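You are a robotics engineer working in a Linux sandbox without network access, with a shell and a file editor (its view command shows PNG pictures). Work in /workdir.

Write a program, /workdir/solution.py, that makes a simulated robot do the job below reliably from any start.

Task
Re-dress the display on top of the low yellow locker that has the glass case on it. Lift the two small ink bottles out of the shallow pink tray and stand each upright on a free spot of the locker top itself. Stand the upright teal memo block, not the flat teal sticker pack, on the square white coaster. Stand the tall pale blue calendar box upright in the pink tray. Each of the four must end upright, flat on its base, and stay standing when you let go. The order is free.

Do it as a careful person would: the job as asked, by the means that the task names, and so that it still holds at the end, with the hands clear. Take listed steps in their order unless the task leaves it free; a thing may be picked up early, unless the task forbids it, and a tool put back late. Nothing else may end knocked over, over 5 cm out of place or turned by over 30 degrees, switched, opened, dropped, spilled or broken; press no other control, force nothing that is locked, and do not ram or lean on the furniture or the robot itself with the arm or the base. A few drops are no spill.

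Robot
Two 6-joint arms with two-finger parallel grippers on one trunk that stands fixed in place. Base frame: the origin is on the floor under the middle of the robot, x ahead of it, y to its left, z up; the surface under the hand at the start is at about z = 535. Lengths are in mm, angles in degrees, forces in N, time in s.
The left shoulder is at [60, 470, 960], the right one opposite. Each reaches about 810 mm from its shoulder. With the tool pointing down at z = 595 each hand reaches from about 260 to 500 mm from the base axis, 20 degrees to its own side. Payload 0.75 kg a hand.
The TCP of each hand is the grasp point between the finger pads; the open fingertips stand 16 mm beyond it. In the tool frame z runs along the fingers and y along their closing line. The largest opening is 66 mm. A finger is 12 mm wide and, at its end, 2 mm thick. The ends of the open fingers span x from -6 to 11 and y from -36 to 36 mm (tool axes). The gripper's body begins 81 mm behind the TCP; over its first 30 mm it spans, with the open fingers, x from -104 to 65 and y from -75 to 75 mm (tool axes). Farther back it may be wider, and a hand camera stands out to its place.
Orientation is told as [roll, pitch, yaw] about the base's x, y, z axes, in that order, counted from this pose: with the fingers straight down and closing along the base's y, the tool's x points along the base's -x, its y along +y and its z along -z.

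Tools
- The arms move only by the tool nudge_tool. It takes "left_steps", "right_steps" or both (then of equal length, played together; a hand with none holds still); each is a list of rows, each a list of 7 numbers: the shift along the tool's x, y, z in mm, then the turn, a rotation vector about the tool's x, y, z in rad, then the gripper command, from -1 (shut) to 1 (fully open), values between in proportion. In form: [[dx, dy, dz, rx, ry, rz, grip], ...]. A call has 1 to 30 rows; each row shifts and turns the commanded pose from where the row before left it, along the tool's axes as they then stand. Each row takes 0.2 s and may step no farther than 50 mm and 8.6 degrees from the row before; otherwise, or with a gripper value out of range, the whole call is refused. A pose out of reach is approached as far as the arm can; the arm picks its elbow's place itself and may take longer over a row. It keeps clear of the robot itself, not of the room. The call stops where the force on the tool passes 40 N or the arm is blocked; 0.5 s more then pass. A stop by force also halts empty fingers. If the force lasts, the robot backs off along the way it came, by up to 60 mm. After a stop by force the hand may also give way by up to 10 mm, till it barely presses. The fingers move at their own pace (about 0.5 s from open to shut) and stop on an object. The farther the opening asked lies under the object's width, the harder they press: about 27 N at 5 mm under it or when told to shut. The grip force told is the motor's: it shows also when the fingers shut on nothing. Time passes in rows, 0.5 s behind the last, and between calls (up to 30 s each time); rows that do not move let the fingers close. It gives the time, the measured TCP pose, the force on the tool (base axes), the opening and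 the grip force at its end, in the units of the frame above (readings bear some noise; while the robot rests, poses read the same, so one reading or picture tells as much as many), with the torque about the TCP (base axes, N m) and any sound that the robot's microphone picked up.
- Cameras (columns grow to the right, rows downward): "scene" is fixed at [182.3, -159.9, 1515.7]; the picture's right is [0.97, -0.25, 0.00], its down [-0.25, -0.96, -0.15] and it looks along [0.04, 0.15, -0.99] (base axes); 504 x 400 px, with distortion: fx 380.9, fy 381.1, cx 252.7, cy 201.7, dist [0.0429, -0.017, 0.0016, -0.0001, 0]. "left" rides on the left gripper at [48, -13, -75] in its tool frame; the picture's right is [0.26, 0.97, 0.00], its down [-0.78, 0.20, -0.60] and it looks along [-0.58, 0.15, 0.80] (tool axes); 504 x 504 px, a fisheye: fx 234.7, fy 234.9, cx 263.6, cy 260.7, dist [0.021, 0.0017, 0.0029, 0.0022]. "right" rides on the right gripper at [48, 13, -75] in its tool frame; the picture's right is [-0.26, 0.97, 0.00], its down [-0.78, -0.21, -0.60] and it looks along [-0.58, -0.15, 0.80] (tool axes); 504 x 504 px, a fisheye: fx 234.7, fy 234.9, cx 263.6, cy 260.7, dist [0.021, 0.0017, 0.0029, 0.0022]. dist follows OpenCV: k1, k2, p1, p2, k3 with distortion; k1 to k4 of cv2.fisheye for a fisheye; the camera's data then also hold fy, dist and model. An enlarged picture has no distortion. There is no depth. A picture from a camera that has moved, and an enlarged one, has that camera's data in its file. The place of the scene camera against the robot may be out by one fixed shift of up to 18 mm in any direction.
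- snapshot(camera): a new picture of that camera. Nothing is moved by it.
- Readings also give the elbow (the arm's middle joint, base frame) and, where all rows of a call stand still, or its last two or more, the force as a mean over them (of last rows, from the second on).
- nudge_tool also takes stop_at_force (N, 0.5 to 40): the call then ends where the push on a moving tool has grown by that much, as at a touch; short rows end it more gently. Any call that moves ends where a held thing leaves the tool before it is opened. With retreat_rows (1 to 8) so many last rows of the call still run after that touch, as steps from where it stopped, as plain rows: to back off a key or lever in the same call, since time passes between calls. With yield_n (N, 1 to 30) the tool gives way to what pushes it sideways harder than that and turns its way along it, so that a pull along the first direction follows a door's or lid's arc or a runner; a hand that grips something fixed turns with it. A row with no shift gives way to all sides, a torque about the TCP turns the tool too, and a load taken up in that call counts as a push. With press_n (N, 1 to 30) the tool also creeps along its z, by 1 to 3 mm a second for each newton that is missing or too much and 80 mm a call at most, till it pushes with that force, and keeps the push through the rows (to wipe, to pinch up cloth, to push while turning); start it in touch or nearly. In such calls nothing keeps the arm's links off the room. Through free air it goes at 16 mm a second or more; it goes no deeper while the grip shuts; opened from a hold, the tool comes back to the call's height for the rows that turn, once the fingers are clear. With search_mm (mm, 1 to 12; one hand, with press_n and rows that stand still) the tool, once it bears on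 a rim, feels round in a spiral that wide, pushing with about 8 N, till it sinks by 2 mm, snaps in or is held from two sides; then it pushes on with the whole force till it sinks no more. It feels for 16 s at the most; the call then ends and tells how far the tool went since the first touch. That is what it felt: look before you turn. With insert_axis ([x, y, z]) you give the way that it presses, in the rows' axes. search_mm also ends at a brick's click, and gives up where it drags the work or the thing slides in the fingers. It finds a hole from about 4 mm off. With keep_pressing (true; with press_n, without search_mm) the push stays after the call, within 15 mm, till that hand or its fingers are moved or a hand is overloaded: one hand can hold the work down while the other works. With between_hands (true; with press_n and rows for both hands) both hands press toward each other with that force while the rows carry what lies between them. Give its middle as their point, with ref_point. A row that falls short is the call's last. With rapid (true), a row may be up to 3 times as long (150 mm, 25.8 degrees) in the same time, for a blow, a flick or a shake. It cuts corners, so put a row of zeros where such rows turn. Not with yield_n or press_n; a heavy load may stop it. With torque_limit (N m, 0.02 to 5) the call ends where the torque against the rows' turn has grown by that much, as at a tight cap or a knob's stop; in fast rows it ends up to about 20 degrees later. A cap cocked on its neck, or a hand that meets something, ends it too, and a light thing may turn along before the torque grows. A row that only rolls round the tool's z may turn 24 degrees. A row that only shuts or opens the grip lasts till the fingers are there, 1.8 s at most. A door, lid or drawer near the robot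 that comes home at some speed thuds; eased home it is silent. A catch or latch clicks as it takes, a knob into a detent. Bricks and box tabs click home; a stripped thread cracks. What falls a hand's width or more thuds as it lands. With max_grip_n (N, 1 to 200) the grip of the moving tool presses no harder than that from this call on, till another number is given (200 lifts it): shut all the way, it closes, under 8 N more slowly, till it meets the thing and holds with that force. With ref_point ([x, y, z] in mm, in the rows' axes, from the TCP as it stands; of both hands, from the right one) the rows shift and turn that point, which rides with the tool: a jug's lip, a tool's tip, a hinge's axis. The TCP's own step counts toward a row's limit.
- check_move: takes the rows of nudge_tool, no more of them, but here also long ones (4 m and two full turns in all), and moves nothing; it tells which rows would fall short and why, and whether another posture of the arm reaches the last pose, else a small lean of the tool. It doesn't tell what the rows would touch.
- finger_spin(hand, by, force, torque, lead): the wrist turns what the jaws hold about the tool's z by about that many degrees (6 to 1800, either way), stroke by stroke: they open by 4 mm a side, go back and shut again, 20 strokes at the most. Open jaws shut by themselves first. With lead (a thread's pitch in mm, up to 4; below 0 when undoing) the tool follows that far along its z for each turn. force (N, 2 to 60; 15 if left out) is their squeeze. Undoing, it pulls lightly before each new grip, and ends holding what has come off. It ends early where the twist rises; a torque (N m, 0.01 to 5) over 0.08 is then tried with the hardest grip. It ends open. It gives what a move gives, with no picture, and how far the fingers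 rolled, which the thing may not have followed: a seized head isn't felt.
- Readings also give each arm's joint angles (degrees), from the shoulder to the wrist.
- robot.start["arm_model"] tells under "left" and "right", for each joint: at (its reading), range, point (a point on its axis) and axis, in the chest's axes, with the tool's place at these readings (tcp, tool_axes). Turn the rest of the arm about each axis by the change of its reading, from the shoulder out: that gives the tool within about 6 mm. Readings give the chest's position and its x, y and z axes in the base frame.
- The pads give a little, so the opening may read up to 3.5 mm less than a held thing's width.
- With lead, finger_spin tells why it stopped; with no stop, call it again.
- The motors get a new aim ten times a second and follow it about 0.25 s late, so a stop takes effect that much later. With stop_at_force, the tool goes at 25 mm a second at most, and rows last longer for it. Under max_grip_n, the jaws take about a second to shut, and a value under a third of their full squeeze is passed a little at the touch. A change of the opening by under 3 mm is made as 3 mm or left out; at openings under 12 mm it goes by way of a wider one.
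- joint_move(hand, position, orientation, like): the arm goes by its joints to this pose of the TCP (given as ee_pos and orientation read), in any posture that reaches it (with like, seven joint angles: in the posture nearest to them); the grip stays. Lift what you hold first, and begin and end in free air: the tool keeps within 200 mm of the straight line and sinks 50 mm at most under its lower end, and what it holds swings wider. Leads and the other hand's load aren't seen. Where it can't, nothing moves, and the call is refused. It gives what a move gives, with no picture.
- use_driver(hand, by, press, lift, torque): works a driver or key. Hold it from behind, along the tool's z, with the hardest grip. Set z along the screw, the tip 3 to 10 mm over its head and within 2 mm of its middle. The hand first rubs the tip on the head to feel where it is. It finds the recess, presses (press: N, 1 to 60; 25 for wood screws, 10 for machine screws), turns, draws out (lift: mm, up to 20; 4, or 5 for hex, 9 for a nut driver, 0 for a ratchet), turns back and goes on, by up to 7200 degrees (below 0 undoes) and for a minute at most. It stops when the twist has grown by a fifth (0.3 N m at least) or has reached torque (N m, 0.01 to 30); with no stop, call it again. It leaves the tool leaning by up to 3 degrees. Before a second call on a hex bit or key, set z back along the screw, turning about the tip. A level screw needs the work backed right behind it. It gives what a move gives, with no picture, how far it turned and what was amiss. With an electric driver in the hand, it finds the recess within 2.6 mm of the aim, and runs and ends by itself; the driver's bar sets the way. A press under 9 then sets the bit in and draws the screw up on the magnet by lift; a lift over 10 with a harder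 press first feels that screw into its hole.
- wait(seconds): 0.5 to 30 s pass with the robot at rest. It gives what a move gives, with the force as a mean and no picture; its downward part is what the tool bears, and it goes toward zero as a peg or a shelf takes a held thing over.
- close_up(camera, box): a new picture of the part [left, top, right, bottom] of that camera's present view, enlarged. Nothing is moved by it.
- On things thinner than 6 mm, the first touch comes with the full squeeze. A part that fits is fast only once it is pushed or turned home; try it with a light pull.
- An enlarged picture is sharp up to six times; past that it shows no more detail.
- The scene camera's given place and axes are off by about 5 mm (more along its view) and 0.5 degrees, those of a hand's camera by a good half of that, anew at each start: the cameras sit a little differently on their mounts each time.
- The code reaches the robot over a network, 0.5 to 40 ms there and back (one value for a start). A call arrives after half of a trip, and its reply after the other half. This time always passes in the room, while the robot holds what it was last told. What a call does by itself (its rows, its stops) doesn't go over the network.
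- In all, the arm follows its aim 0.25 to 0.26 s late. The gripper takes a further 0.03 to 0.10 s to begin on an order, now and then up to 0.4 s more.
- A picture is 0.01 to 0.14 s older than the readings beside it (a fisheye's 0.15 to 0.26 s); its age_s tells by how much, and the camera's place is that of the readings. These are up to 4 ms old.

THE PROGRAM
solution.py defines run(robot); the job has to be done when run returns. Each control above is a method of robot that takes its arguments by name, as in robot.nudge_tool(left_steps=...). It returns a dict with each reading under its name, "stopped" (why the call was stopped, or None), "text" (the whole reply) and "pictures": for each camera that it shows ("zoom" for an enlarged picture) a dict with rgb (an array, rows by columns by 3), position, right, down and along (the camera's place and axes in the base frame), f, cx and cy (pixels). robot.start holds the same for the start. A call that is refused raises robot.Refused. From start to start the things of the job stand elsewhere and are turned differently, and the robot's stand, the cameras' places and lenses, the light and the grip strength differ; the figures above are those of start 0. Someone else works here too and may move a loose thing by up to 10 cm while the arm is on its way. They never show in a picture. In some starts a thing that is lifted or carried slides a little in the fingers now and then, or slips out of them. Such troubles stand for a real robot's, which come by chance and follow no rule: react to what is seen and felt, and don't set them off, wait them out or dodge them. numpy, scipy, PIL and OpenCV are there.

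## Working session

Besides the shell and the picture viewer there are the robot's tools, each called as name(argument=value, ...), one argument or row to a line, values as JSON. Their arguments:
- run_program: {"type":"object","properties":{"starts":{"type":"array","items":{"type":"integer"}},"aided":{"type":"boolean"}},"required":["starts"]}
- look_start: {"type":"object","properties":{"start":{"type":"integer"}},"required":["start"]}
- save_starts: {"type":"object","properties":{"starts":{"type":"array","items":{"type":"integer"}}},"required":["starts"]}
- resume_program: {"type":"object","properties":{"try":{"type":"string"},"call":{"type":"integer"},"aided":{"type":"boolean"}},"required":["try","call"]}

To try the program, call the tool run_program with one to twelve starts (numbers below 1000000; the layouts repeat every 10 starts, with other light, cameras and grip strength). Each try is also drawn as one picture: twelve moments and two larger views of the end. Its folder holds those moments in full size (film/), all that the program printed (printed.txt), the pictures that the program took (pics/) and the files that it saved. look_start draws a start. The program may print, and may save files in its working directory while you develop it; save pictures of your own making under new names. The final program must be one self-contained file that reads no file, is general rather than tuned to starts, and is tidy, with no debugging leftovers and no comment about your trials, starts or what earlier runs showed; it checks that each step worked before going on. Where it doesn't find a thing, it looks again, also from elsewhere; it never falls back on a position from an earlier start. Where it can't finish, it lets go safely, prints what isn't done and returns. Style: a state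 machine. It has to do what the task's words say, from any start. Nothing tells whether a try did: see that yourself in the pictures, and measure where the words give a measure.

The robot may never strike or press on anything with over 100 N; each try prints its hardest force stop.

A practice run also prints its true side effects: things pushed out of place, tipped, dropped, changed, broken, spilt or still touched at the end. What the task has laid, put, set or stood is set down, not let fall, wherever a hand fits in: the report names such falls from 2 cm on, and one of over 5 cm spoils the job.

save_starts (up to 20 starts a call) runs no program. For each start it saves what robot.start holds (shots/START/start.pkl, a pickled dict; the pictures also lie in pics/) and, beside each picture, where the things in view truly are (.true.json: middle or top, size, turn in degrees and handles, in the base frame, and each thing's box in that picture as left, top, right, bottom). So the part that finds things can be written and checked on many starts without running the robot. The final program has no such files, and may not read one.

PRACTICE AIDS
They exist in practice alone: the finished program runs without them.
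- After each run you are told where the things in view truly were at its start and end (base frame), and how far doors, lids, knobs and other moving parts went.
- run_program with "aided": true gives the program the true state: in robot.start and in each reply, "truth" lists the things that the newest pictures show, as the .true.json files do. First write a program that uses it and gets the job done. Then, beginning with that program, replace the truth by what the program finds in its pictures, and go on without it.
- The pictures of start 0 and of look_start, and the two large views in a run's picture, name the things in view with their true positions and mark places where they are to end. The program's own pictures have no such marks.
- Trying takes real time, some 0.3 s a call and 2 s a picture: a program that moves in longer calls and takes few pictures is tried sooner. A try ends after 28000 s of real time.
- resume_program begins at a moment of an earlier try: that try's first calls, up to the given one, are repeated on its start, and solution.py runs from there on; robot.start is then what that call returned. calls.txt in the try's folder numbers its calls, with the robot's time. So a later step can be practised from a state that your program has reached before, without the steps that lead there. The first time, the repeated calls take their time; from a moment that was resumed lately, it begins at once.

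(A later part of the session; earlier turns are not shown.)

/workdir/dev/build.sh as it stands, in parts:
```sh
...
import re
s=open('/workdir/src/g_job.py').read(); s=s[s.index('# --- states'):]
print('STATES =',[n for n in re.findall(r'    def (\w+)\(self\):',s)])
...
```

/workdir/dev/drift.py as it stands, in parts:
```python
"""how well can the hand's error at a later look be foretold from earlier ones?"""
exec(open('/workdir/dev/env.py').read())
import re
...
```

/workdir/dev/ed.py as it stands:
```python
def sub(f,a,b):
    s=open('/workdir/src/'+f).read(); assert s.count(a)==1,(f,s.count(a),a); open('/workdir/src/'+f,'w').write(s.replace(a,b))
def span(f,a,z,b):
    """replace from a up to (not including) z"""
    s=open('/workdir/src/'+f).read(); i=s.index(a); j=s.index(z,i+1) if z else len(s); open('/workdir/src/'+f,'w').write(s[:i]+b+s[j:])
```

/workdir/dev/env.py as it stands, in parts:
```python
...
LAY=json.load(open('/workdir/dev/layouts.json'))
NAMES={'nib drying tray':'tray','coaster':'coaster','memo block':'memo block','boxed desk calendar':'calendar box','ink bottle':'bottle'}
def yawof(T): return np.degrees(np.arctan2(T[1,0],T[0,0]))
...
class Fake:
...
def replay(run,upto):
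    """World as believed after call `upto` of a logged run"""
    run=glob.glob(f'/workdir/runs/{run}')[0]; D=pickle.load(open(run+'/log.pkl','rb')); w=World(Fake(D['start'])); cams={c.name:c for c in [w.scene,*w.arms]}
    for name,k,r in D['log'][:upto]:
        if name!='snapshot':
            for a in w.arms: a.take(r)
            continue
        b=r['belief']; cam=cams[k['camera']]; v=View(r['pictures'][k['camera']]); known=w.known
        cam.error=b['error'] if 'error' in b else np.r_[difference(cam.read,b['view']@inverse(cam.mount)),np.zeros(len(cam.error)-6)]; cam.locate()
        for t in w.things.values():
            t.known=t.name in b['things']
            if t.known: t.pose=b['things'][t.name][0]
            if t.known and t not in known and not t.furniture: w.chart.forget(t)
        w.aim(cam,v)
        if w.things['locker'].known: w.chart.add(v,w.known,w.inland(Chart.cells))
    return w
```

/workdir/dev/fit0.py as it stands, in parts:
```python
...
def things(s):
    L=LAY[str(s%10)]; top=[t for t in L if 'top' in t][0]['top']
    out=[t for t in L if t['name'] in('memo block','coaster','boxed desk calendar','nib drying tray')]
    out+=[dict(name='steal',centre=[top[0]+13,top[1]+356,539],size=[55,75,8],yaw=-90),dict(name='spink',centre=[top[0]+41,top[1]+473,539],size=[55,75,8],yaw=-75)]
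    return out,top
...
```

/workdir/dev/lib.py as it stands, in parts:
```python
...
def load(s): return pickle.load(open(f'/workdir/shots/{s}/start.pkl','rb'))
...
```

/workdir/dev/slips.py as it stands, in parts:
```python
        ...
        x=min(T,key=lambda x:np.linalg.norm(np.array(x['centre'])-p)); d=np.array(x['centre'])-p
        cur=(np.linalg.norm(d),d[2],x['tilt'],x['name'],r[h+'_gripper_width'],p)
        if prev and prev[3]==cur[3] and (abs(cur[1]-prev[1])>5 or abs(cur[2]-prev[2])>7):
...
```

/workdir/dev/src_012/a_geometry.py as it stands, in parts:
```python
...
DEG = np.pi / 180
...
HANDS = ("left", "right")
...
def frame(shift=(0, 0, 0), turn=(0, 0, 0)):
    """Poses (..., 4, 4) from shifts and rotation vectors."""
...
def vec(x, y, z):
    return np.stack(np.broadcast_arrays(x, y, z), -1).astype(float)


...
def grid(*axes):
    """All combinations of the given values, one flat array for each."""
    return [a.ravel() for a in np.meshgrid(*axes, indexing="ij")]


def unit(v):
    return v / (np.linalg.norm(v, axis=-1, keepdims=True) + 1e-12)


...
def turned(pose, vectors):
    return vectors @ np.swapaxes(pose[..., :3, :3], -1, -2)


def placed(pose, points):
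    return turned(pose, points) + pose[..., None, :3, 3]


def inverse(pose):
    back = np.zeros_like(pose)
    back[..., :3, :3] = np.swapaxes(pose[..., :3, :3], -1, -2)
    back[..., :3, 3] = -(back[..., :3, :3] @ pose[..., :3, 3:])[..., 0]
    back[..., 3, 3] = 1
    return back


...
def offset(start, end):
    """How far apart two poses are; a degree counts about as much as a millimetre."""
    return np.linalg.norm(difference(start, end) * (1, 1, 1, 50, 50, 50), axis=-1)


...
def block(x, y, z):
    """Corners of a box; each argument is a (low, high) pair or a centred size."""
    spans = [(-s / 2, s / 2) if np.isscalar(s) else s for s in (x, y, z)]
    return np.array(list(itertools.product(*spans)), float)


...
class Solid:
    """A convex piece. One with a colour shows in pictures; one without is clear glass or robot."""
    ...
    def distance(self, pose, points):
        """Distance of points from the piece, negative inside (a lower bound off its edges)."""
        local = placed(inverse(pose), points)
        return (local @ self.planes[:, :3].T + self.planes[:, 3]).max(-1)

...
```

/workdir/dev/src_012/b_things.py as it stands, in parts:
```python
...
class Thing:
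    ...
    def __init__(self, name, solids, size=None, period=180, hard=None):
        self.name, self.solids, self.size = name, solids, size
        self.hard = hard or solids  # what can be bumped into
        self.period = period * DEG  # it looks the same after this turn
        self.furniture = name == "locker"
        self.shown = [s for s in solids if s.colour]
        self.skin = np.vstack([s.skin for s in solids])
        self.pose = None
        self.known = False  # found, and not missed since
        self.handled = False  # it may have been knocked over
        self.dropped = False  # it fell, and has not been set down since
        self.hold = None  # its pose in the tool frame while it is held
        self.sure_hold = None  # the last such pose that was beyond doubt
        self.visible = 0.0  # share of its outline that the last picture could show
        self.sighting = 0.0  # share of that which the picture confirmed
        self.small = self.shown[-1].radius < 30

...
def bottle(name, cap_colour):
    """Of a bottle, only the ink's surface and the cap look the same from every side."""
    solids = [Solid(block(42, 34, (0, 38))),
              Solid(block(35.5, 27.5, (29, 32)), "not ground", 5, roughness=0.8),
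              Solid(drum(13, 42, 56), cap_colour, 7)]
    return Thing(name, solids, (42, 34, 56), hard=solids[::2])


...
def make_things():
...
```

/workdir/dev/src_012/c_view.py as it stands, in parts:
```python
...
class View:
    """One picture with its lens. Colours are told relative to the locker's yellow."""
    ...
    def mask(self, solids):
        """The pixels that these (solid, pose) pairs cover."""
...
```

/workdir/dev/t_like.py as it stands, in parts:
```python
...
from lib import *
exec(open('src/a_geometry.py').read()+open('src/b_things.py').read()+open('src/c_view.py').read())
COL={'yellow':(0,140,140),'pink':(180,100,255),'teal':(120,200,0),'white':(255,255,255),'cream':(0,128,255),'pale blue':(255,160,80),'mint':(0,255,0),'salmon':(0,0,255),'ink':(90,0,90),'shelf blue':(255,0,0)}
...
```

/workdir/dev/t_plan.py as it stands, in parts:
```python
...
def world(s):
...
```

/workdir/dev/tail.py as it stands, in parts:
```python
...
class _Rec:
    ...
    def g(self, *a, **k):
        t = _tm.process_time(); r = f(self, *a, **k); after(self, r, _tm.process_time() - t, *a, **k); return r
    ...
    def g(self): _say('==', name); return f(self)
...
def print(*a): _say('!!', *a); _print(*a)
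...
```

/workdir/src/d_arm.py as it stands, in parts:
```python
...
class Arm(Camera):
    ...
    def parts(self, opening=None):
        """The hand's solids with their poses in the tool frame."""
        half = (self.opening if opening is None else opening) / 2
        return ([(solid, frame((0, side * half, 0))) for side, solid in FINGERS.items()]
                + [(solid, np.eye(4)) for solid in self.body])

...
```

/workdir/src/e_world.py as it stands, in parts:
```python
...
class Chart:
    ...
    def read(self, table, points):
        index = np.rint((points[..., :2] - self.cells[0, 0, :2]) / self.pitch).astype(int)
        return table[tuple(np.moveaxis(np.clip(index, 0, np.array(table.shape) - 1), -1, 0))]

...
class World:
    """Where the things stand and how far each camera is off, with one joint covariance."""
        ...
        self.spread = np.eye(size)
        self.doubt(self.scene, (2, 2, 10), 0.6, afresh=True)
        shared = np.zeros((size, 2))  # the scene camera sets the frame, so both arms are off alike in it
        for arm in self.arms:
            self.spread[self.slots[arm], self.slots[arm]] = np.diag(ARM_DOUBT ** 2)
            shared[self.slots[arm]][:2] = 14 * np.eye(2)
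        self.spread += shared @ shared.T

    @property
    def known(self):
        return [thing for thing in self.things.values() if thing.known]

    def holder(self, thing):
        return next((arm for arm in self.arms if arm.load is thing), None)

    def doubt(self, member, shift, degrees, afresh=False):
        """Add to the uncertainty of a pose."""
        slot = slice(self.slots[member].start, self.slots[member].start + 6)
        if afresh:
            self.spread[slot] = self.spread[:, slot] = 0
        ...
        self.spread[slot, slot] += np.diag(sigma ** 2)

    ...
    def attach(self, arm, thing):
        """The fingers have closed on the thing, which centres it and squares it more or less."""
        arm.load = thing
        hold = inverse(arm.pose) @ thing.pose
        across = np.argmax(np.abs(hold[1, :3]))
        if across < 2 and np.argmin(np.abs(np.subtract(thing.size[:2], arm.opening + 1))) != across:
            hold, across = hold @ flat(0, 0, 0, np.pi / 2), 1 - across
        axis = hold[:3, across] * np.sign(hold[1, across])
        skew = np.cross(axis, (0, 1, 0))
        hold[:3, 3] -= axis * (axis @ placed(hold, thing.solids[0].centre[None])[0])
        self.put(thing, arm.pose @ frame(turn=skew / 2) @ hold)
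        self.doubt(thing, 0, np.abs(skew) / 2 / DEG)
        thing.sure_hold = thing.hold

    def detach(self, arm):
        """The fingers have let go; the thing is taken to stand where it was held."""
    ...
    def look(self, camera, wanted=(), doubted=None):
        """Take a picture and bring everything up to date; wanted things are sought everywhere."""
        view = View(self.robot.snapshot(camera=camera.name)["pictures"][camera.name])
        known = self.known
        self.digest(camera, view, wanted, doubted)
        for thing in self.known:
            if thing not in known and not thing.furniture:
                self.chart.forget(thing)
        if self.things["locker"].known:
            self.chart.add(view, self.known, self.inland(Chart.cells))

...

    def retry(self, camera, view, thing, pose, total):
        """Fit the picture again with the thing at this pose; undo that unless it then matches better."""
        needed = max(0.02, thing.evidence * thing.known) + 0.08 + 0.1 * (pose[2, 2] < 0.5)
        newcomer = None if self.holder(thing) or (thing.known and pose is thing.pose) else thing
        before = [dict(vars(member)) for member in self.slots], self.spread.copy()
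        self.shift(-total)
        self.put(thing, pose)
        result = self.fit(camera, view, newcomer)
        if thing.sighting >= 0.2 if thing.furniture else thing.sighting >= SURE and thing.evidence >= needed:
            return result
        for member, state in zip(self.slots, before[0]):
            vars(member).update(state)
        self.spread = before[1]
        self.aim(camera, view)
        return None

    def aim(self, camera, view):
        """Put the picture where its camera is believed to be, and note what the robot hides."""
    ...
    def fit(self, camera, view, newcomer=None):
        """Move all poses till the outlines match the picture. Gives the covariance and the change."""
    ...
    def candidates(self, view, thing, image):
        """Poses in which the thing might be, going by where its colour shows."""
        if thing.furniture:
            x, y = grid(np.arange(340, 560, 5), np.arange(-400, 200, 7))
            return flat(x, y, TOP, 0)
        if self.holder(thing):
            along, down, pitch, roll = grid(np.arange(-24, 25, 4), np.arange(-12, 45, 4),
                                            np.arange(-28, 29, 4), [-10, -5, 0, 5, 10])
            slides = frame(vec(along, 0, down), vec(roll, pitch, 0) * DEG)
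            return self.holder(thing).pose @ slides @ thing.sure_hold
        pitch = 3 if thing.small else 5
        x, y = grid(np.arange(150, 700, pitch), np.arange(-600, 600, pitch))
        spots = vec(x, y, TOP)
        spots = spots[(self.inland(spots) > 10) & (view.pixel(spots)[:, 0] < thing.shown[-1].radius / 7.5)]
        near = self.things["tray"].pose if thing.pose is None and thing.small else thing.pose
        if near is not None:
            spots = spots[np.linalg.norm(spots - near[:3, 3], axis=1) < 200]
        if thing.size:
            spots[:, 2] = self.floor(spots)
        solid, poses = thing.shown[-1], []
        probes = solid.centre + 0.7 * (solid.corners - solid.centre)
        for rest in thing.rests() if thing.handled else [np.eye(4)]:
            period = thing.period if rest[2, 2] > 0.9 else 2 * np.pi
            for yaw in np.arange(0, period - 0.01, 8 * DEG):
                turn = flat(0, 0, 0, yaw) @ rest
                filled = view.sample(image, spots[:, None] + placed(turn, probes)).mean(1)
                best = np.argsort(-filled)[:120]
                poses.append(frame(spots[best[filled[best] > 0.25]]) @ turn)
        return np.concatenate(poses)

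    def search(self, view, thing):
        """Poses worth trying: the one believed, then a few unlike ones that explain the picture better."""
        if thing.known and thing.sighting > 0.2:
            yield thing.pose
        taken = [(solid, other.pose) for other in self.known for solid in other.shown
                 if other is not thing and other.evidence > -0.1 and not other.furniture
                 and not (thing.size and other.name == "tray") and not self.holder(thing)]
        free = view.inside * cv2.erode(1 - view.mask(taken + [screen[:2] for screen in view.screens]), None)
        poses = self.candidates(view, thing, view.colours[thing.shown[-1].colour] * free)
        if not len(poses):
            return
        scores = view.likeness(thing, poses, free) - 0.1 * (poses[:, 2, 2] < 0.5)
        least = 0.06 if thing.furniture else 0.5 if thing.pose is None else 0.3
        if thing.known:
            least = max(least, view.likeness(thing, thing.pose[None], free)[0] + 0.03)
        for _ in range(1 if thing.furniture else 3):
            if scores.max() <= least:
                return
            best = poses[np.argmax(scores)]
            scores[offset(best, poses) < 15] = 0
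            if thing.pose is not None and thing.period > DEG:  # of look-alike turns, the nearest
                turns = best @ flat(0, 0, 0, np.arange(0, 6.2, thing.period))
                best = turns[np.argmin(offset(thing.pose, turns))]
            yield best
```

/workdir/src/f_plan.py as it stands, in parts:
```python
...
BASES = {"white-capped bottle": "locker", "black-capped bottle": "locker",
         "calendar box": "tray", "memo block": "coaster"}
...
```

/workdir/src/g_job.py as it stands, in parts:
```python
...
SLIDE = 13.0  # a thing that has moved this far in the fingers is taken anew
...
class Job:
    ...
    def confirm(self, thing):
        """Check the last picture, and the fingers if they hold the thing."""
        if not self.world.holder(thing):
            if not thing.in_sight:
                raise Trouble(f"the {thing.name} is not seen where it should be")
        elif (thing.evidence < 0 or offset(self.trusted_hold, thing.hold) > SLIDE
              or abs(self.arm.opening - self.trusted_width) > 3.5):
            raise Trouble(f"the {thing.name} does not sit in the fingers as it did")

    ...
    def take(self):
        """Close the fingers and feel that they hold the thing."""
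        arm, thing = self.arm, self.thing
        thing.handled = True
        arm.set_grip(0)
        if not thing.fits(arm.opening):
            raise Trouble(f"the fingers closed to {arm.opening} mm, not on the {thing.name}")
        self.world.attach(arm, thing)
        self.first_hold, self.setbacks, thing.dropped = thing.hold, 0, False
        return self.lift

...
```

View /workdir/view/o.png

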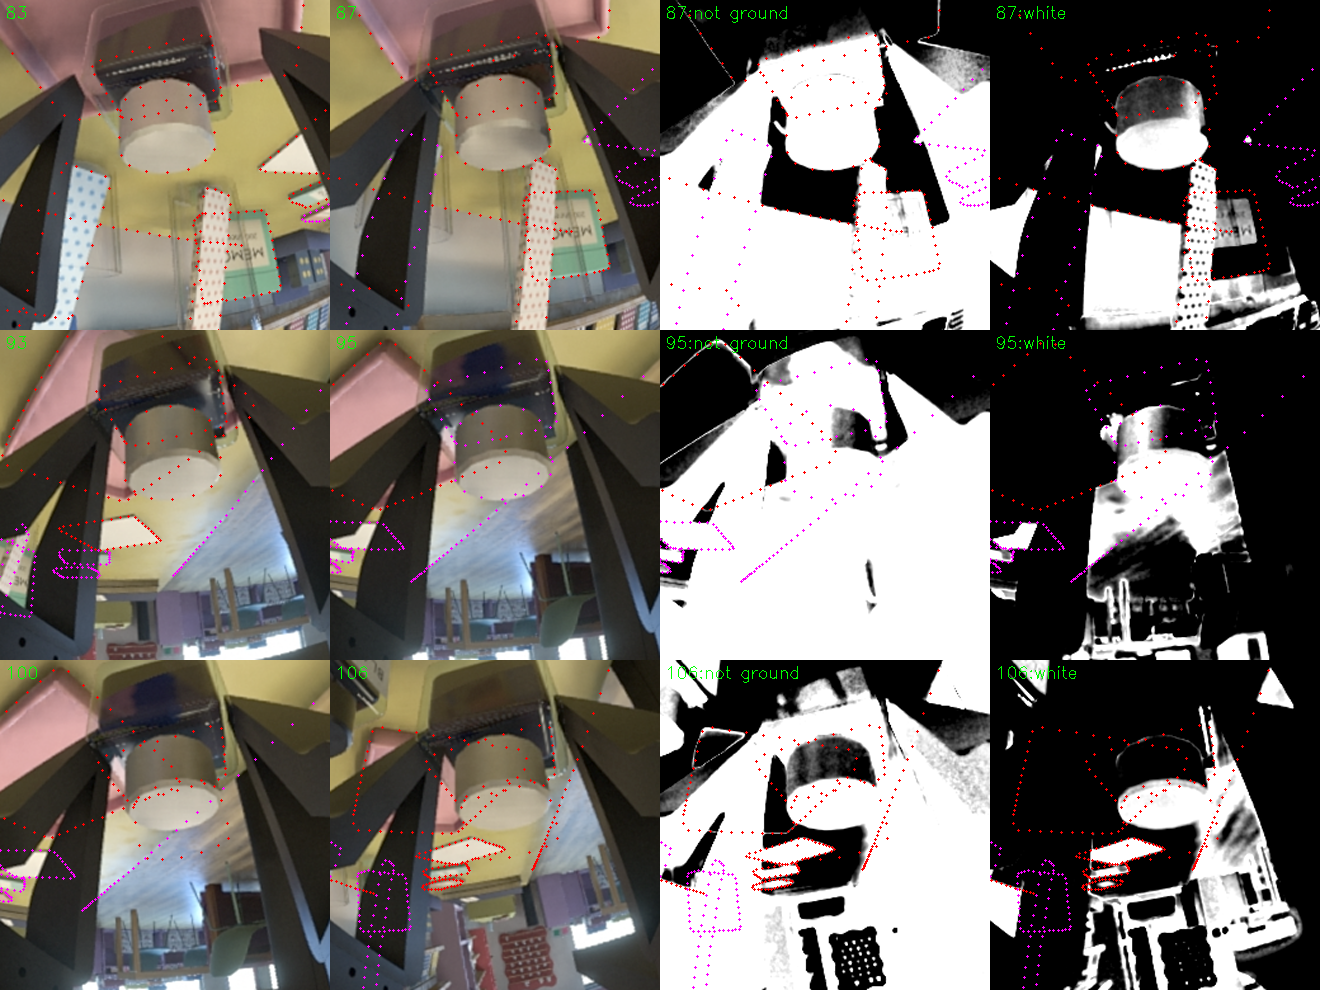

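```bash
cd /workdir && cat > /tmp/same.py <<'E'
exec(open('/workdir/dev/env.py').read())
def grain(v,c):
    log=np.log(cv2.GaussianBlur(v.rgb,(0,0),1)+12)
    sq=((cv2.Sobel(log,-1,1,0)+1j*cv2.Sobel(log,-1,0,1))**2).sum(2)
    return sq/(np.abs(sq)+c)
R=[]; CS=(0.1,0.5,2)
for run in sorted(glob.glob('/workdir/runs/01[123]*')):
    D=pickle.load(open(run+'/log.pkl','rb')); T={t.name:t for t in make_things()}; w=World(Fake(D['start'])); prev=None; shut=None
    for i,(name,k,r) in enumerate(D['log']):
        if name!='snapshot':
            for a in w.arms: a.take(r)
            h=next((h for h in('left','right') if h+'_steps' in k),None)
            shut=h if k[h+'_steps'][-1][6]<0 and r[h+'_gripper_width']>5 else None; last=r
            if not shut: prev=None
            continue
        if k['camera']!=shut: continue
        b=r['belief']; arm=w.arms[HANDS.index(shut)]; v=View(r['pictures'][shut]); v.pose=b['view']; tool=v.pose@inverse(arm.mount)
        nm=min([n for n in BASES if n in b['things']],key=lambda n:np.linalg.norm(placed(b['things'][n][0],T[n].solids[0].centre[None])[0]-tool[:3,3]))
        pose=b['things'][nm][0]
        tr=[x for x in r.get('truth',[]) if x['name'] in('ink bottle','memo block','boxed desk calendar')]
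        if not tr: continue
        x=min(tr,key=lambda x:np.linalg.norm(np.array(x['centre'])-arm.read[:3,3]))
        loc=placed(inverse(arm.read),np.array([x['centre']],float))[0]
        m=cv2.dilate(v.mask([(s,pose) for s in T[nm].shown]),np.ones((5,5)))*v.inside*(1-cv2.dilate(v.mask([(s,tool@p) for s,p in arm.parts()[:2]]),np.ones((9,9))))>0
        G=[grain(v,c) for c in CS]; hold=inverse(tool)@pose
        if prev:
            M=prev[1]; sc=[(a[M]*np.conj(g[M])).real.sum()/np.sqrt((abs(a[M])**2).sum()*(abs(g[M])**2).sum()+1e-9) for a,g in zip(prev[0],G)]
            R.append((run[-11:],i+1,nm[:3],sc,np.linalg.norm(loc-prev[2]),loc[2]-prev[2][2],x['tilt']-prev[3],offset(prev[4],hold)))
        prev=(G,m,loc,x['tilt'],hold)
pickle.dump(R,open('/tmp/same.pkl','wb'))
for nm in('whi','bla','mem','cal'):
    S=np.array([r[3] for r in R if r[2]==nm]); print(nm,len(S),[np.percentile(S[:,j],[2,5,10,25,50,90]).round(2).tolist() for j in range(3)])
for r in sorted(R,key=lambda r:r[3][1])[:60]: print(r[:3],np.round(r[3],2).tolist(),'true d%.1f dz%.1f dt%d est %.1f'%r[4:])
E
OMP_NUM_THREADS=1 python3 /tmp/same.py 2>&1 | head -70
```

```text
whi 297 [[0.43, 0.49, 0.56, 0.65, 0.78, 0.93], [0.48, 0.55, 0.61, 0.73, 0.85, 0.96], [0.48, 0.59, 0.64, 0.77, 0.89, 0.98]]
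bla 303 [[0.33, 0.4, 0.47, 0.56, 0.71, 0.87], [0.43, 0.51, 0.55, 0.66, 0.81, 0.94], [0.45, 0.53, 0.59, 0.71, 0.86, 0.97]]
mem 234 [[0.56, 0.63, 0.7, 0.79, 0.85, 0.92], [0.58, 0.72, 0.8, 0.86, 0.9, 0.96], [0.56, 0.74, 0.79, 0.84, 0.9, 0.97]]
cal 201 [[0.54, 0.61, 0.65, 0.75, 0.82, 0.93], [0.69, 0.76, 0.79, 0.84, 0.9, 0.96], [0.67, 0.72, 0.76, 0.83, 0.89, 0.97]]
('013_start44', 116, 'whi') [0.10999999940395355, 0.10999999940395355, 0.10999999940395355] true d0.9 dz-0.6 dt-6 est 0.3
('012_start15', 212, 'cal') [0.20000000298023224, 0.11999999731779099, 0.03999999910593033] true d5.8 dz5.1 dt1 est 10.6
('012_start15', 222, 'cal') [0.1899999976158142, 0.15000000596046448, 0.09000000357627869] true d7.9 dz7.7 dt1 est 7.3
('011_start15', 62, 'bla') [0.12999999523162842, 0.15000000596046448, 0.14000000059604645] true d28.9 dz28.4 dt1 est 0.2
('013_start44', 130, 'whi') [0.23000000417232513, 0.20999999344348907, 0.2199999988079071] true d4.0 dz-3.6 dt0 est 0.2
('012_start15', 77, 'bla') [0.18000000715255737, 0.20999999344348907, 0.2199999988079071] true d6.8 dz6.7 dt3 est 0.9
('012_start33', 205, 'mem') [0.2199999988079071, 0.30000001192092896, 0.3700000047683716] true d6.9 dz6.6 dt2 est 8.0
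('012_start33', 173, 'mem') [0.30000001192092896, 0.30000001192092896, 0.25] true d24.8 dz24.4 dt1 est 26.2
('012_start33', 24, 'bla') [0.33000001311302185, 0.3499999940395355, 0.3400000035762787] true d4.5 dz4.4 dt4 est 3.6
('012_start17', 229, 'mem') [0.3400000035762787, 0.3700000047683716, 0.38999998569488525] true d4.7 dz4.6 dt0 est 1.2
('012_start34', 21, 'bla') [0.3100000023841858, 0.38999998569488525, 0.4399999976158142] true d0.6 dz0.3 dt0 est 0.2
('012_start34', 27, 'bla') [0.3199999928474426, 0.4000000059604645, 0.41999998688697815] true d1.0 dz-0.6 dt0 est 0.3
('/011_start5', 25, 'whi') [0.38999998569488525, 0.41999998688697815, 0.4099999964237213] true d6.2 dz6.1 dt1 est 4.4
('012_start39', 75, 'whi') [0.46000000834465027, 0.41999998688697815, 0.4000000059604645] true d3.0 dz0.7 dt1 est 0.8
('013_start40', 105, 'bla') [0.3799999952316284, 0.41999998688697815, 0.4699999988079071] true d2.6 dz-1.3 dt-13 est 0.2
('013_start44', 124, 'whi') [0.44999998807907104, 0.4300000071525574, 0.38999998569488525] true d1.1 dz-1.0 dt-2 est 1.3
('012_start34', 25, 'bla') [0.3499999940395355, 0.4300000071525574, 0.44999998807907104] true d0.9 dz0.3 dt0 est 0.2
('012_start28', 81, 'whi') [0.46000000834465027, 0.4300000071525574, 0.3799999952316284] true d1.7 dz-0.4 dt-4 est 1.9
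('/011_start9', 96, 'bla') [0.4300000071525574, 0.4300000071525574, 0.4099999964237213] true d1.5 dz-1.4 dt-8 est 0.9
('012_start34', 23, 'bla') [0.3499999940395355, 0.4399999976158142, 0.5] true d1.5 dz-0.9 dt1 est 0.2
('013_start49', 22, 'bla') [0.33000001311302185, 0.4399999976158142, 0.5199999809265137] true d3.1 dz-1.1 dt0 est 1.1
('013_start40', 36, 'bla') [0.33000001311302185, 0.44999998807907104, 0.5699999928474426] true d3.5 dz-0.2 dt24 est 2.6
('011_start10', 112, 'cal') [0.5, 0.44999998807907104, 0.4300000071525574] true d2.7 dz1.9 dt1 est 2.9
('012_start28', 262, 'mem') [0.5199999809265137, 0.44999998807907104, 0.4000000059604645] true d2.1 dz1.6 dt1 est 3.6
('013_start40', 89, 'bla') [0.3700000047683716, 0.46000000834465027, 0.5299999713897705] true d2.7 dz-0.6 dt0 est 0.5
('012_start34', 63, 'whi') [0.46000000834465027, 0.47999998927116394, 0.49000000953674316] true d1.7 dz-0.7 dt0 est 0.2
('011_start17', 38, 'whi') [0.4300000071525574, 0.47999998927116394, 0.5] true d1.3 dz0.9 dt0 est 1.0
('012_start36', 19, 'bla') [0.38999998569488525, 0.49000000953674316, 0.5099999904632568] true d1.1 dz0.0 dt0 est 0.4
('012_start36', 71, 'whi') [0.38999998569488525, 0.5, 0.5899999737739563] true d1.6 dz0.2 dt0 est 0.4
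('012_start34', 61, 'whi') [0.44999998807907104, 0.5, 0.5400000214576721] true d1.3 dz0.0 dt1 est 0.3
('012_start36', 25, 'bla') [0.38999998569488525, 0.5, 0.5400000214576721] true d2.6 dz-0.9 dt0 est 0.2
('013_start40', 87, 'bla') [0.4000000059604645, 0.5, 0.5699999928474426] true d2.1 dz0.1 dt0 est 0.7
('012_start34', 57, 'whi') [0.4399999976158142, 0.5, 0.5600000023841858] true d3.1 dz-0.7 dt1 est 0.7
('013_start44', 32, 'bla') [0.47999998927116394, 0.5099999904632568, 0.47999998927116394] true d0.7 dz0.3 dt0 est 0.1
('012_start36', 21, 'bla') [0.4000000059604645, 0.5099999904632568, 0.5600000023841858] true d1.4 dz-0.8 dt0 est 0.3
('/012_start5', 88, 'bla') [0.4399999976158142, 0.5199999809265137, 0.5600000023841858] true d0.9 dz0.3 dt0 est 0.1
('013_start44', 26, 'bla') [0.5199999809265137, 0.5199999809265137, 0.49000000953674316] true d1.4 dz-0.1 dt0 est 0.2
('013_start49', 24, 'bla') [0.38999998569488525, 0.5199999809265137, 0.6200000047683716] true d2.9 dz-0.2 dt0 est 0.2
('012_start36', 69, 'whi') [0.4000000059604645, 0.5199999809265137, 0.6299999952316284] true d2.3 dz1.0 dt0 est 0.2
('013_start42', 38, 'bla') [0.47999998927116394, 0.5199999809265137, 0.5199999809265137] true d2.8 dz0.4 dt0 est 0.1
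('013_start46', 27, 'bla') [0.44999998807907104, 0.5199999809265137, 0.5299999713897705] true d2.4 dz-0.4 dt1 est 0.4
('/012_start5', 92, 'bla') [0.49000000953674316, 0.5199999809265137, 0.5199999809265137] true d0.4 dz-0.2 dt0 est 0.1
('013_start46', 21, 'bla') [0.4300000071525574, 0.5199999809265137, 0.6000000238418579] true d1.4 dz-0.1 dt0 est 0.3
('/011_start9', 187, 'mem') [0.5400000214576721, 0.5299999713897705, 0.47999998927116394] true d1.6 dz0.6 dt2 est 2.3
('012_start32', 18, 'bla') [0.4099999964237213, 0.5299999713897705, 0.5899999737739563] true d1.2 dz0.8 dt0 est 0.1
('012_start15', 69, 'bla') [0.4300000071525574, 0.5299999713897705, 0.6100000143051147] true d1.8 dz0.4 dt0 est 0.2
('/012_start5', 94, 'bla') [0.46000000834465027, 0.5400000214576721, 0.5799999833106995] true d1.1 dz-0.5 dt-1 est 0.6
('012_start34', 59, 'whi') [0.44999998807907104, 0.5400000214576721, 0.6100000143051147] true d2.3 dz-0.3 dt-1 est 0.4
('/012_start5', 90, 'bla') [0.5099999904632568, 0.5400000214576721, 0.5299999713897705] true d1.6 dz-0.2 dt1 est 0.2
('013_start46', 19, 'bla') [0.5, 0.5400000214576721, 0.5400000214576721] true d1.1 dz0.1 dt0 est 0.3
('013_start41', 100, 'whi') [0.5400000214576721, 0.5400000214576721, 0.550000011920929] true d5.3 dz0.5 dt-1 est 0.4
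('013_start41', 98, 'whi') [0.5199999809265137, 0.550000011920929, 0.550000011920929] true d6.6 dz1.1 dt1 est 0.5
('012_start36', 23, 'bla') [0.4099999964237213, 0.550000011920929, 0.6299999952316284] true d1.8 dz-0.1 dt0 est 0.2
('013_start49', 26, 'bla') [0.4300000071525574, 0.550000011920929, 0.6299999952316284] true d1.7 dz-0.3 dt-1 est 0.2
('013_start46', 25, 'bla') [0.49000000953674316, 0.550000011920929, 0.5600000023841858] true d1.3 dz-0.8 dt0 est 0.1
('012_start32', 57, 'whi') [0.49000000953674316, 0.5600000023841858, 0.5799999833106995] true d1.9 dz-1.1 dt0 est 0.5
('013_start41', 104, 'whi') [0.5099999904632568, 0.5600000023841858, 0.5600000023841858] true d1.0 dz0.7 dt1 est 0.6
('013_start44', 95, 'whi') [0.5299999713897705, 0.5600000023841858, 0.5899999737739563] true d0.4 dz0.0 dt0 est 0.1
('012_start15', 138, 'whi') [0.49000000953674316, 0.5600000023841858, 0.6000000238418579] true d0.5 dz-0.3 dt-1 est 0.2
('012_start32', 22, 'bla') [0.4300000071525574, 0.5600000023841858, 0.6600000262260437] true d1.6 dz0.1 dt1 est 0.3
```

```bash
cd /workdir && cat dev/est.py dev/bad.py; cp -r src dev/src_013b
```

```text
"""est.py RUNGLOB [-v]: replay the estimator on logged runs and compare with truth"""
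exec(open('/workdir/dev/env.py').read())
import re,multiprocessing as mp
cv2.setNumThreads(1)
def events(run):
    """{call number: [events before that call's look]} from log.txt"""
    E={}; state=thing=base=arm=None; n=0; held=False; prev=None
    for l in open(run+'/log.txt'):
        m=re.match(r'#(\d+)',l)
        if m: n=int(m[1])
        if l.startswith('pick') and ' at ' in l:
            m2=re.match(r'pick (.*) \d+\.\ds cost \S+ (\w+)',l); thing,arm=m2[1],m2[2]; base=BASES[thing]
        if l.startswith('=='): prev,state=state,l.split()[1]
        if m and ' look ' in l:
            ev=E.setdefault(n,{}); h='hold' in l
            if h and not held: ev['attach']=(arm,thing)
            if held and not h: ev['detach']=arm
            held=h
            ev['state']=state; ev['thing']=thing
            ev['doubted']=base if state=='carry' and base!='locker' else thing if state in('approach','release','recover') else None
            ev['all']=state in('survey','finish')
    return E
def truth_of(name,T,p):
    c=[x for x in T if NAMES.get(x['name'],'?') in name and 'glass' not in name]
    return min(c,key=lambda x:np.linalg.norm(np.array(x['centre'])-p)) if c else None
def one(run):
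    D=pickle.load(open(run+'/log.pkl','rb')); w=World(Fake(D['start'])); cams={c.name:c for c in [w.scene,*w.arms]}; E=events(run); L=D['log']; out=[]; rec=[]
    puts=[]; put0=w.put
    grip=1
    for i,(name,k,r) in enumerate(L):
        n=i+1
        if name!='snapshot':
            for a in w.arms: a.take(r)
            for h in HANDS:
                if h+'_steps' in k:
                    g=k[h+'_steps'][-1][6]; nxt=next((E[j] for j in sorted(E) if j>n),{})
                    if g<0 and 'attach' in nxt and not cams[h].load: w.attach(cams[h],w.things[nxt['attach'][1]]); w.things[nxt['attach'][1]].handled=True
                    if g>.9 and cams[h].load: w.detach(cams[h])
            continue
        ev=E[n]; cam=cams[k['camera']]; old={t:(t.pose.copy() if t.known else None) for t in w.things.values()}
        w.robot.snapshot=lambda camera:r
        if 'args' in r: ev['all'],ev['doubted']=r['args']
        t0=time.process_time()
        w.look(cam,w.things.values() if ev['all'] else (),w.things.get(ev['doubted']))
        dt=time.process_time()-t0
        T=r.get('truth',[]); ref=[(t,truth_of(t.name,T,t.pose[:3,3])) for t in (w.things['tray'],w.things['coaster']) if t.known]
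        ref=[(t,x) for t,x in ref if x]
        if not ref: continue
        for t in w.known:
            x=truth_of(t.name,T,t.pose[:3,3])
            if not x or not t.size: continue
            b,y=min(ref,key=lambda q:np.linalg.norm(q[0].pose[:3,3]-t.pose[:3,3]))
            c=placed(t.pose,np.array([[0,0,t.size[2]/2]]))[0]
            e=c-x['centre']; e[:2]-=b.pose[:2,3]-y['centre'][:2]
            ey=((yawof(t.pose)-x['yaw'])-(yawof(b.pose)-y['yaw']+45)%90+45+90)%180-90
            tilt=np.degrees(np.arccos(min(1,t.pose[2,2])))
            rec.append(dict(run=run.split('/')[-1],n=n,name=t.name,state=ev['state'],focus=ev['thing']==t.name,held=bool(w.holder(t)),e=e,ey=ey,tilt=tilt,ttilt=x['tilt'],s=t.sighting,v=t.visible,cam=cam.name,dt=dt,
                            jump=old[t] is not None and not w.holder(t) and offset(old[t],t.pose)>12,pose=t.pose,view=cam.pose@cam.mount))
    return rec
def line(q): return '%s #%d %s %s%s e%s yaw %.0f tilt %.0f/%.0f sight %d/%d%s'%(q['run'][1:].replace('_start','s'),q['n'],q['state'],q['name'][:5],'*' if q['held'] else '',np.round(q['e']).astype(int),q['ey'],q['tilt'],q['ttilt'],100*q['s'],100*q['v'],' JUMP' if q['jump'] else '')
if __name__=='__main__':
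    runs=[r for a in sys.argv[1:] if a[0]!='-' for r in sorted(glob.glob(f'/workdir/runs/{a}'))]
    with mp.Pool(2) as p: R=sum(p.map(one,runs,1),[])
    pickle.dump(R,open('/workdir/dev/est.pkl','wb'))
    print('mean look time %.2f'%np.mean([q['dt'] for q in R]))
    for kind in ('white','black','calen','memo'):
        for held in (False,True):
            Q=[q for q in R if q['name'].startswith(kind) and q['held']==held and q['focus'] and q['cam']!='scene' and q['state'] not in('survey','finish')]
            if not Q: continue
            P=lambda a:np.percentile(a,[50,90,100]).round(1)
            print(kind,'held' if held else 'free',len(Q),'xy',P([np.hypot(*q['e'][:2]) for q in Q]),'z',P([abs(q['e'][2]) for q in Q]),'yaw',P([abs(q['ey']) for q in Q]),'tilt',P([abs(q['tilt']-q['ttilt']) for q in Q]),'sight',np.percentile([100*q['s'] for q in Q],[0,10,50]).round(),'vis',np.percentile([100*q['v'] for q in Q],[0,10,50]).round())
    bad=[q for q in R if q['jump'] or (q['focus'] and q['cam']!='scene' and q['state'] not in('survey','finish') and (np.linalg.norm(q['e'])>7 or abs(q['ey'])>10 or abs(q['tilt']-q['ttilt'])>5 or q['s']<.5 or q['v']<.15))]
    print(len(bad),'bad')
    for q in bad[:60 if '-v' in sys.argv else 0]: print(line(q))
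import pickle,numpy as np
R=pickle.load(open('/workdir/dev/est.pkl','rb'))
def line(q): return '%s #%d %s %s%s e%s yaw %.0f tilt %.0f/%.0f sight %d/%d%s'%(q['run'][1:].replace('_start','s'),q['n'],q['state'],q['name'][:5],'*' if q['held'] else '',np.round(q['e']).astype(int),q['ey'],q['tilt'],q['ttilt'],100*q['s'],100*q['v'],' JUMP' if q['jump'] else '')
for q in R:
    if q['jump'] or (q['focus'] and q['cam']!='scene' and q['state'] not in('survey','finish') and (np.linalg.norm(q['e'])>7 or abs(q['ey'])>10 or abs(q['tilt']-q['ttilt'])>5 or q['s']<.5 or q['v']<.15)): print(line(q))
```

```bash
cd /workdir && python3 - <<'E'
exec(open('dev/ed.py').read())
s=open('src/a_geometry.py').read()
s=s.rstrip('\n')+'''


class Glossy(Solid):
    """A dark box under glass. A face that mirrors the ground looks like it, but for its border."""

    def outline(self, pose, eye):
        points = placed(pose, self.points)
        sight, ray = points - eye, unit(placed(pose, self.centre[None]) - eye)
        normals = np.array([turned(pose, self.faces[:, k]) for k in (0, 1)])
        front, facing = (normals * sight).sum(-1) < 0, -(normals * ray).sum(-1)
        dark = front & ((facing > 0.75) | (ray[..., 2] + 2 * facing * normals[..., 2] > -0.3))
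        face, other = np.where(dark[0, ..., None], normals, normals[::-1])
        outward = unit(np.cross(turned(pose, self.tangents), sight))
        outward *= np.sign((outward * other).sum(-1, keepdims=True))
        return points - 3 * face * front.all(0)[..., None], outward, dark[0] != dark[1]
'''
open('src/a_geometry.py','w').write(s)
sub('b_things.py','''    """Of a bottle, only the ink's surface and the cap look the same from every side."""
    solids = [Solid(block(42, 34, (0, 38))),
              Solid(block(35.5, 27.5, (29, 32)), "not ground", 5, roughness=0.8),''','''    """Clear glass, the ink in it, and the cap."""
    solids = [Solid(block(42, 34, (0, 38))),
              Glossy(block(35.5, 27.5, (4, 32)), "not ground", 5, roughness=0.8),''')
sub('b_things.py','''        self.visible = 0.0 ''','''        self.grain = None  # the edges in the last picture that showed how it is held
        self.steady = False  # the last picture showed it unmoved in the fingers
        self.visible = 0.0 ''')
sub('c_view.py','''    @property
    def eye(self):''','''    def grain(self):
        """Each pixel's edge as a complex number that tells its direction, whichever side is the brighter."""
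        log = np.log(cv2.GaussianBlur(self.rgb, (0, 0), 1) + 12)
        square = ((cv2.Sobel(log, -1, 1, 0) + 1j * cv2.Sobel(log, -1, 0, 1)) ** 2).sum(2)
        return square / (np.abs(square) + 1)

    @property
    def eye(self):''')
sub('e_world.py','''        thing.sure_hold = thing.hold

    def detach''','''        thing.sure_hold, thing.grain = thing.hold, None

    def detach''')
span('e_world.py','''        for thing in self.known:
            if self.holder(thing):  # between''','''    def retry(''','''        held = camera.load if camera in self.arms else None
        if held:  # between the flat pads it mainly slides and pitches
            held.steady = held.grain is None or self.unmoved(camera, view)
            self.doubt(held, (1, 0.2, 1) if held.steady else (2, 0.3, 4),
                       np.array([1, 2, 1]) * (0.15 if held.small else 0.7))
        for thing in self.known:
            if not self.holder(thing):
                self.doubt(thing, (0.3, 0.3, 0), (0, 0, 0.3))
        spread, total = self.fit(camera, view)
        for thing in self.things.values():
            if not thing.known:
                sought = (thing in wanted or thing is doubted) and (thing.furniture or self.things["locker"].known)
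            elif self.holder(thing):
                sought = thing is held and not thing.steady
            elif thing is doubted:
                sought = not thing.beyond_doubt or (thing.small and thing.handled)
            else:
                sought = thing.evidence < -0.06 and not thing.furniture
            for pose in self.search(view, thing) if sought else ():
                believed = pose is thing.pose
                spread, total = self.retry(camera, view, thing, pose, total) or (spread, total)
                if thing.known and thing.beyond_doubt and not (believed and thing.small):
                    break
        self.spread = spread
        if held and held.beyond_doubt:
            held.sure_hold = held.hold
        if held and (held.steady or held.evidence > 0):
            held.grain = view.grain()

    def unmoved(self, arm, view):
        """Whether the held thing's edges lie where they did in the hand's earlier picture."""
        self.aim(arm, view)
        own = cv2.dilate(view.mask([(solid, arm.load.pose) for solid in arm.load.shown]), np.ones((5, 5)))
        robot = cv2.dilate(view.mask([screen[:2] for screen in view.screens]), np.ones((9, 9)))
        before, now = (grain[own * view.inside > robot] for grain in (arm.load.grain, view.grain()))
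        return np.vdot(before, now).real > 0.46 * np.linalg.norm(before) * np.linalg.norm(now)

''')
span('e_world.py','''            along, down, pitch, roll = grid(''','''        pitch = 3 if thing.small''','''            swing = np.arange(-80, 81, 5) if thing.small else np.arange(-28, 29, 4)
            along, down, pitch, roll = grid(np.arange(-24, 25, 4), np.arange(-12, 45, 4), swing, [-10, -5, 0, 5, 10])
            holds = frame(vec(along, 0, down), vec(roll, pitch, 0) * DEG) @ thing.sure_hold
            pads = vec(0, 0, [-8, 2, 12])
            gripped = np.min([solid.distance(holds, pads).min(-1) for solid in thing.hard], 0) < 4
            return self.holder(thing).pose @ holds[gripped]
''')
sub('e_world.py','''        if thing.known and thing.sighting > 0.2:''','''        if thing.known and thing.sighting > 0.2 and not thing.beyond_doubt:''')
sub('g_job.py','''        elif (thing.evidence < 0 or offset(self.trusted_hold, thing.hold) > SLIDE
              or abs''','''        elif ((thing.evidence < 0 and not thing.steady) or offset(self.trusted_hold, thing.hold) > SLIDE
              or abs''')
sub('g_job.py','''        self.world.attach(arm, thing)
''','''        self.world.attach(arm, thing)
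        self.world.look(arm)
''')
s=open('dev/est.py').read()
s=s.replace("w.things[nxt['attach'][1]].handled=True","w.things[nxt['attach'][1]].handled=True; cams[h].load.grain=None if nxt['state']=='take' else np.zeros((504,504))")
open('dev/est.py','w').write(s)
E
export OMP_NUM_THREADS=1 OPENBLAS_NUM_THREADS=1; time python3 dev/est.py 013_start40 013_start44 011_start10 011_start17 -v | cut -c1-150 | head -80
```

```text
mean look time 1.04
white free 23 xy [0.5 2.1 7. ] z [ 0.1  0.2 11. ] yaw [ 1.1 52.4 65.4] tilt [ 0.   0.1 90. ] sight [52. 73. 90.] vis [40. 54. 76.]
white held 46 xy [0.8 2.  5.7] z [0.4 1.4 1.9] yaw [ 0.6  1.5 10.2] tilt [0.6 4.  8.8] sight [23. 30. 58.] vis [29. 37. 52.]
black free 34 xy [ 1.   9.3 10.4] z [ 0.2 11.  11. ] yaw [0.7 1.4 2.7] tilt [ 0.1 90.  90. ] sight [73. 80. 89.] vis [24. 41. 62.]
black held 54 xy [2.1 4.1 4.6] z [ 2.7 13.1 13.5] yaw [0.7 1.4 2. ] tilt [ 0.9 11.8 18.8] sight [71. 79. 86.] vis [14. 17. 43.]
calen free 9 xy [1.  2.1 2.1] z [0.3 0.3 0.4] yaw [0.4 0.6 0.7] tilt [0.1 0.5 0.5] sight [ 93.  99. 100.] vis [ 97.  99. 100.]
calen held 19 xy [0.7 1.5 2.2] z [0.7 1.4 1.5] yaw [0.2 0.4 0.6] tilt [0.3 0.7 0.8] sight [ 94.  95. 100.] vis [53. 53. 60.]
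memo free 9 xy [ 5.8 20.2 70. ] z [ 0.1  7.2 35.1] yaw [0.4 0.7 0.8] tilt [ 0.2 18.1 89.3] sight [ 13.  72. 100.] vis [ 86.  86. 100.]
memo held 14 xy [1.5 7.3 7.7] z [1.3 3.  3.3] yaw [0.6 2.1 2.5] tilt [0.8 6.2 6.7] sight [ 78.  85. 100.] vis [41. 44. 50.]
58 bad
13s40 #48 release black e[0 0 0] yaw 0 tilt 90/90 sight 93/78 JUMP
13s40 #130 recover black e[-10   3  11] yaw 0 tilt 0/90 sight 84/61
13s40 #133 recover black e[-10   3  11] yaw 1 tilt 0/90 sight 80/59
13s40 #135 recover black e[-10   3  11] yaw 1 tilt 0/90 sight 78/54
13s40 #138 recover black e[-9  2 11] yaw 0 tilt 0/90 sight 85/64
13s40 #140 recover black e[-9  2 11] yaw 1 tilt 0/90 sight 73/61
13s40 #158 lift white* e[0 0 0] yaw -1 tilt 0/0 sight 43/54
13s40 #160 try_again white* e[0 0 1] yaw -1 tilt 1/0 sight 43/54
13s40 #163 try_again white* e[0 0 0] yaw -1 tilt 1/0 sight 43/54
13s40 #164 lift white* e[ 0 -1  0] yaw -1 tilt 1/0 sight 47/54
13s40 #166 try_again white* e[ 0 -1  1] yaw -1 tilt 1/0 sight 43/54
13s40 #169 lift white* e[0 0 1] yaw -1 tilt 1/0 sight 47/54
13s40 #206 recover white e[1 0 0] yaw -2 tilt 0/0 sight 94/85 JUMP
13s40 #208 recover black e[-2 -4  4] yaw 46 tilt 90/90 sight 91/57 JUMP
13s44 #62 recover black e[ 0 -4  0] yaw -1 tilt 0/0 sight 84/61 JUMP
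13s44 #95 carry white* e[ 1 -1  0] yaw 0 tilt 0/0 sight 38/30
13s44 #95 carry black e[ 1 -1  0] yaw 0 tilt 0/0 sight 81/52 JUMP
13s44 #97 try_again white* e[ 1 -1  0] yaw 0 tilt 0/0 sight 25/28
13s44 #98 lift white* e[ 1 -1  0] yaw 0 tilt 0/0 sight 23/30
13s44 #100 try_again white* e[ 0 -1  0] yaw 0 tilt 0/0 sight 33/28
13s44 #101 lift white* e[0 0 0] yaw 0 tilt 0/0 sight 30/30
13s44 #103 carry white* e[0 0 0] yaw 0 tilt 9/9 sight 31/52
13s44 #105 try_again white* e[-1  0  0] yaw 0 tilt 10/9 sight 33/50
13s44 #106 lift white* e[-1  0  0] yaw 0 tilt 10/9 sight 33/50
13s44 #108 carry white* e[-1  1  0] yaw 0 tilt 9/9 sight 31/45
13s44 #110 try_again white* e[-1  0  0] yaw 0 tilt 9/8 sight 30/47
13s44 #116 set_down white* e[-2  1  0] yaw 0 tilt 9/2 sight 28/59
13s44 #118 try_again white* e[-1  2 -1] yaw 0 tilt 9/2 sight 28/59
13s44 #124 set_down white* e[-2  3 -1] yaw 1 tilt 9/0 sight 34/61
13s44 #126 try_again white* e[-2  5 -2] yaw 0 tilt 9/0 sight 46/61
13s44 #130 try_again white* e[-2  5 -2] yaw 1 tilt 9/0 sight 39/54
13s44 #141 recover white e[-1  0  0] yaw -0 tilt 0/0 sight 90/76 JUMP
13s44 #144 recover black e[-9 -7  0] yaw 87 tilt 0/0 sight 82/40 JUMP
11s10 #12 approach white e[ 0 -1  0] yaw 0 tilt 0/0 sight 87/76 JUMP
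11s10 #37 back_off white e[-1  7 11] yaw -1 tilt 0/90 sight 100/66 JUMP
11s10 #80 carry black* e[0 1 3] yaw 1 tilt 12/9 sight 83/14
11s10 #154 lift memo * e[ 0  2 -3] yaw 2 tilt 8/1 sight 77/67
11s10 #159 lift memo * e[ 0  1 -3] yaw 2 tilt 8/1 sight 91/60
11s10 #161 carry memo * e[ 0  1 -3] yaw 3 tilt 7/2 sight 82/72
11s10 #166 back_off memo  e[-69   9  35] yaw -0 tilt 1/90 sight 13/95 JUMP
11s10 #168 survey memo  e[ 2  2 -1] yaw 0 tilt 90/90 sight 91/87 JUMP
11s17 #20 approach white e[0 0 0] yaw -65 tilt 0/0 sight 95/52
11s17 #25 approach white e[0 0 0] yaw -65 tilt 0/0 sight 90/50
11s17 #28 approach white e[0 0 0] yaw -65 tilt 0/0 sight 82/40
11s17 #32 lift white* e[-1  0 -1] yaw 10 tilt 0/0 sight 86/52
11s17 #64 lift black* e[-1 -3 13] yaw 1 tilt 0/18 sight 78/45
11s17 #67 lift black* e[-1 -3 13] yaw 1 tilt 0/19 sight 88/42
11s17 #69 carry black* e[-1 -3 13] yaw 2 tilt 4/15 sight 70/40
11s17 #71 carry black* e[-2 -3 13] yaw 2 tilt 7/11 sight 78/45
11s17 #73 carry black* e[-3 -3 13] yaw 1 tilt 12/6 sight 88/42
11s17 #75 carry black* e[-3 -2 13] yaw 2 tilt 17/2 sight 83/42
11s17 #77 carry black* e[-4 -2 13] yaw 2 tilt 16/3 sight 72/42
11s17 #82 line_up black* e[-3 -2 13] yaw 1 tilt 16/4 sight 88/42
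11s17 #85 set_down black* e[-3 -2 13] yaw 0 tilt 16/4 sight 88/40
11s17 #145 approach memo  e[5 5 0] yaw -1 tilt 0/0 sight 100/86
11s17 #149 approach memo  e[5 5 0] yaw -1 tilt 0/0 sight 100/86
11s17 #154 lift memo * e[6 5 1] yaw -1 tilt 0/0 sight 100/40
11s17 #156 carry memo * e[6 4 1] yaw -1 tilt 0/0 sight 100/40
real	2m24.307s
user	3m55.324s
sys	0m19.957s
```

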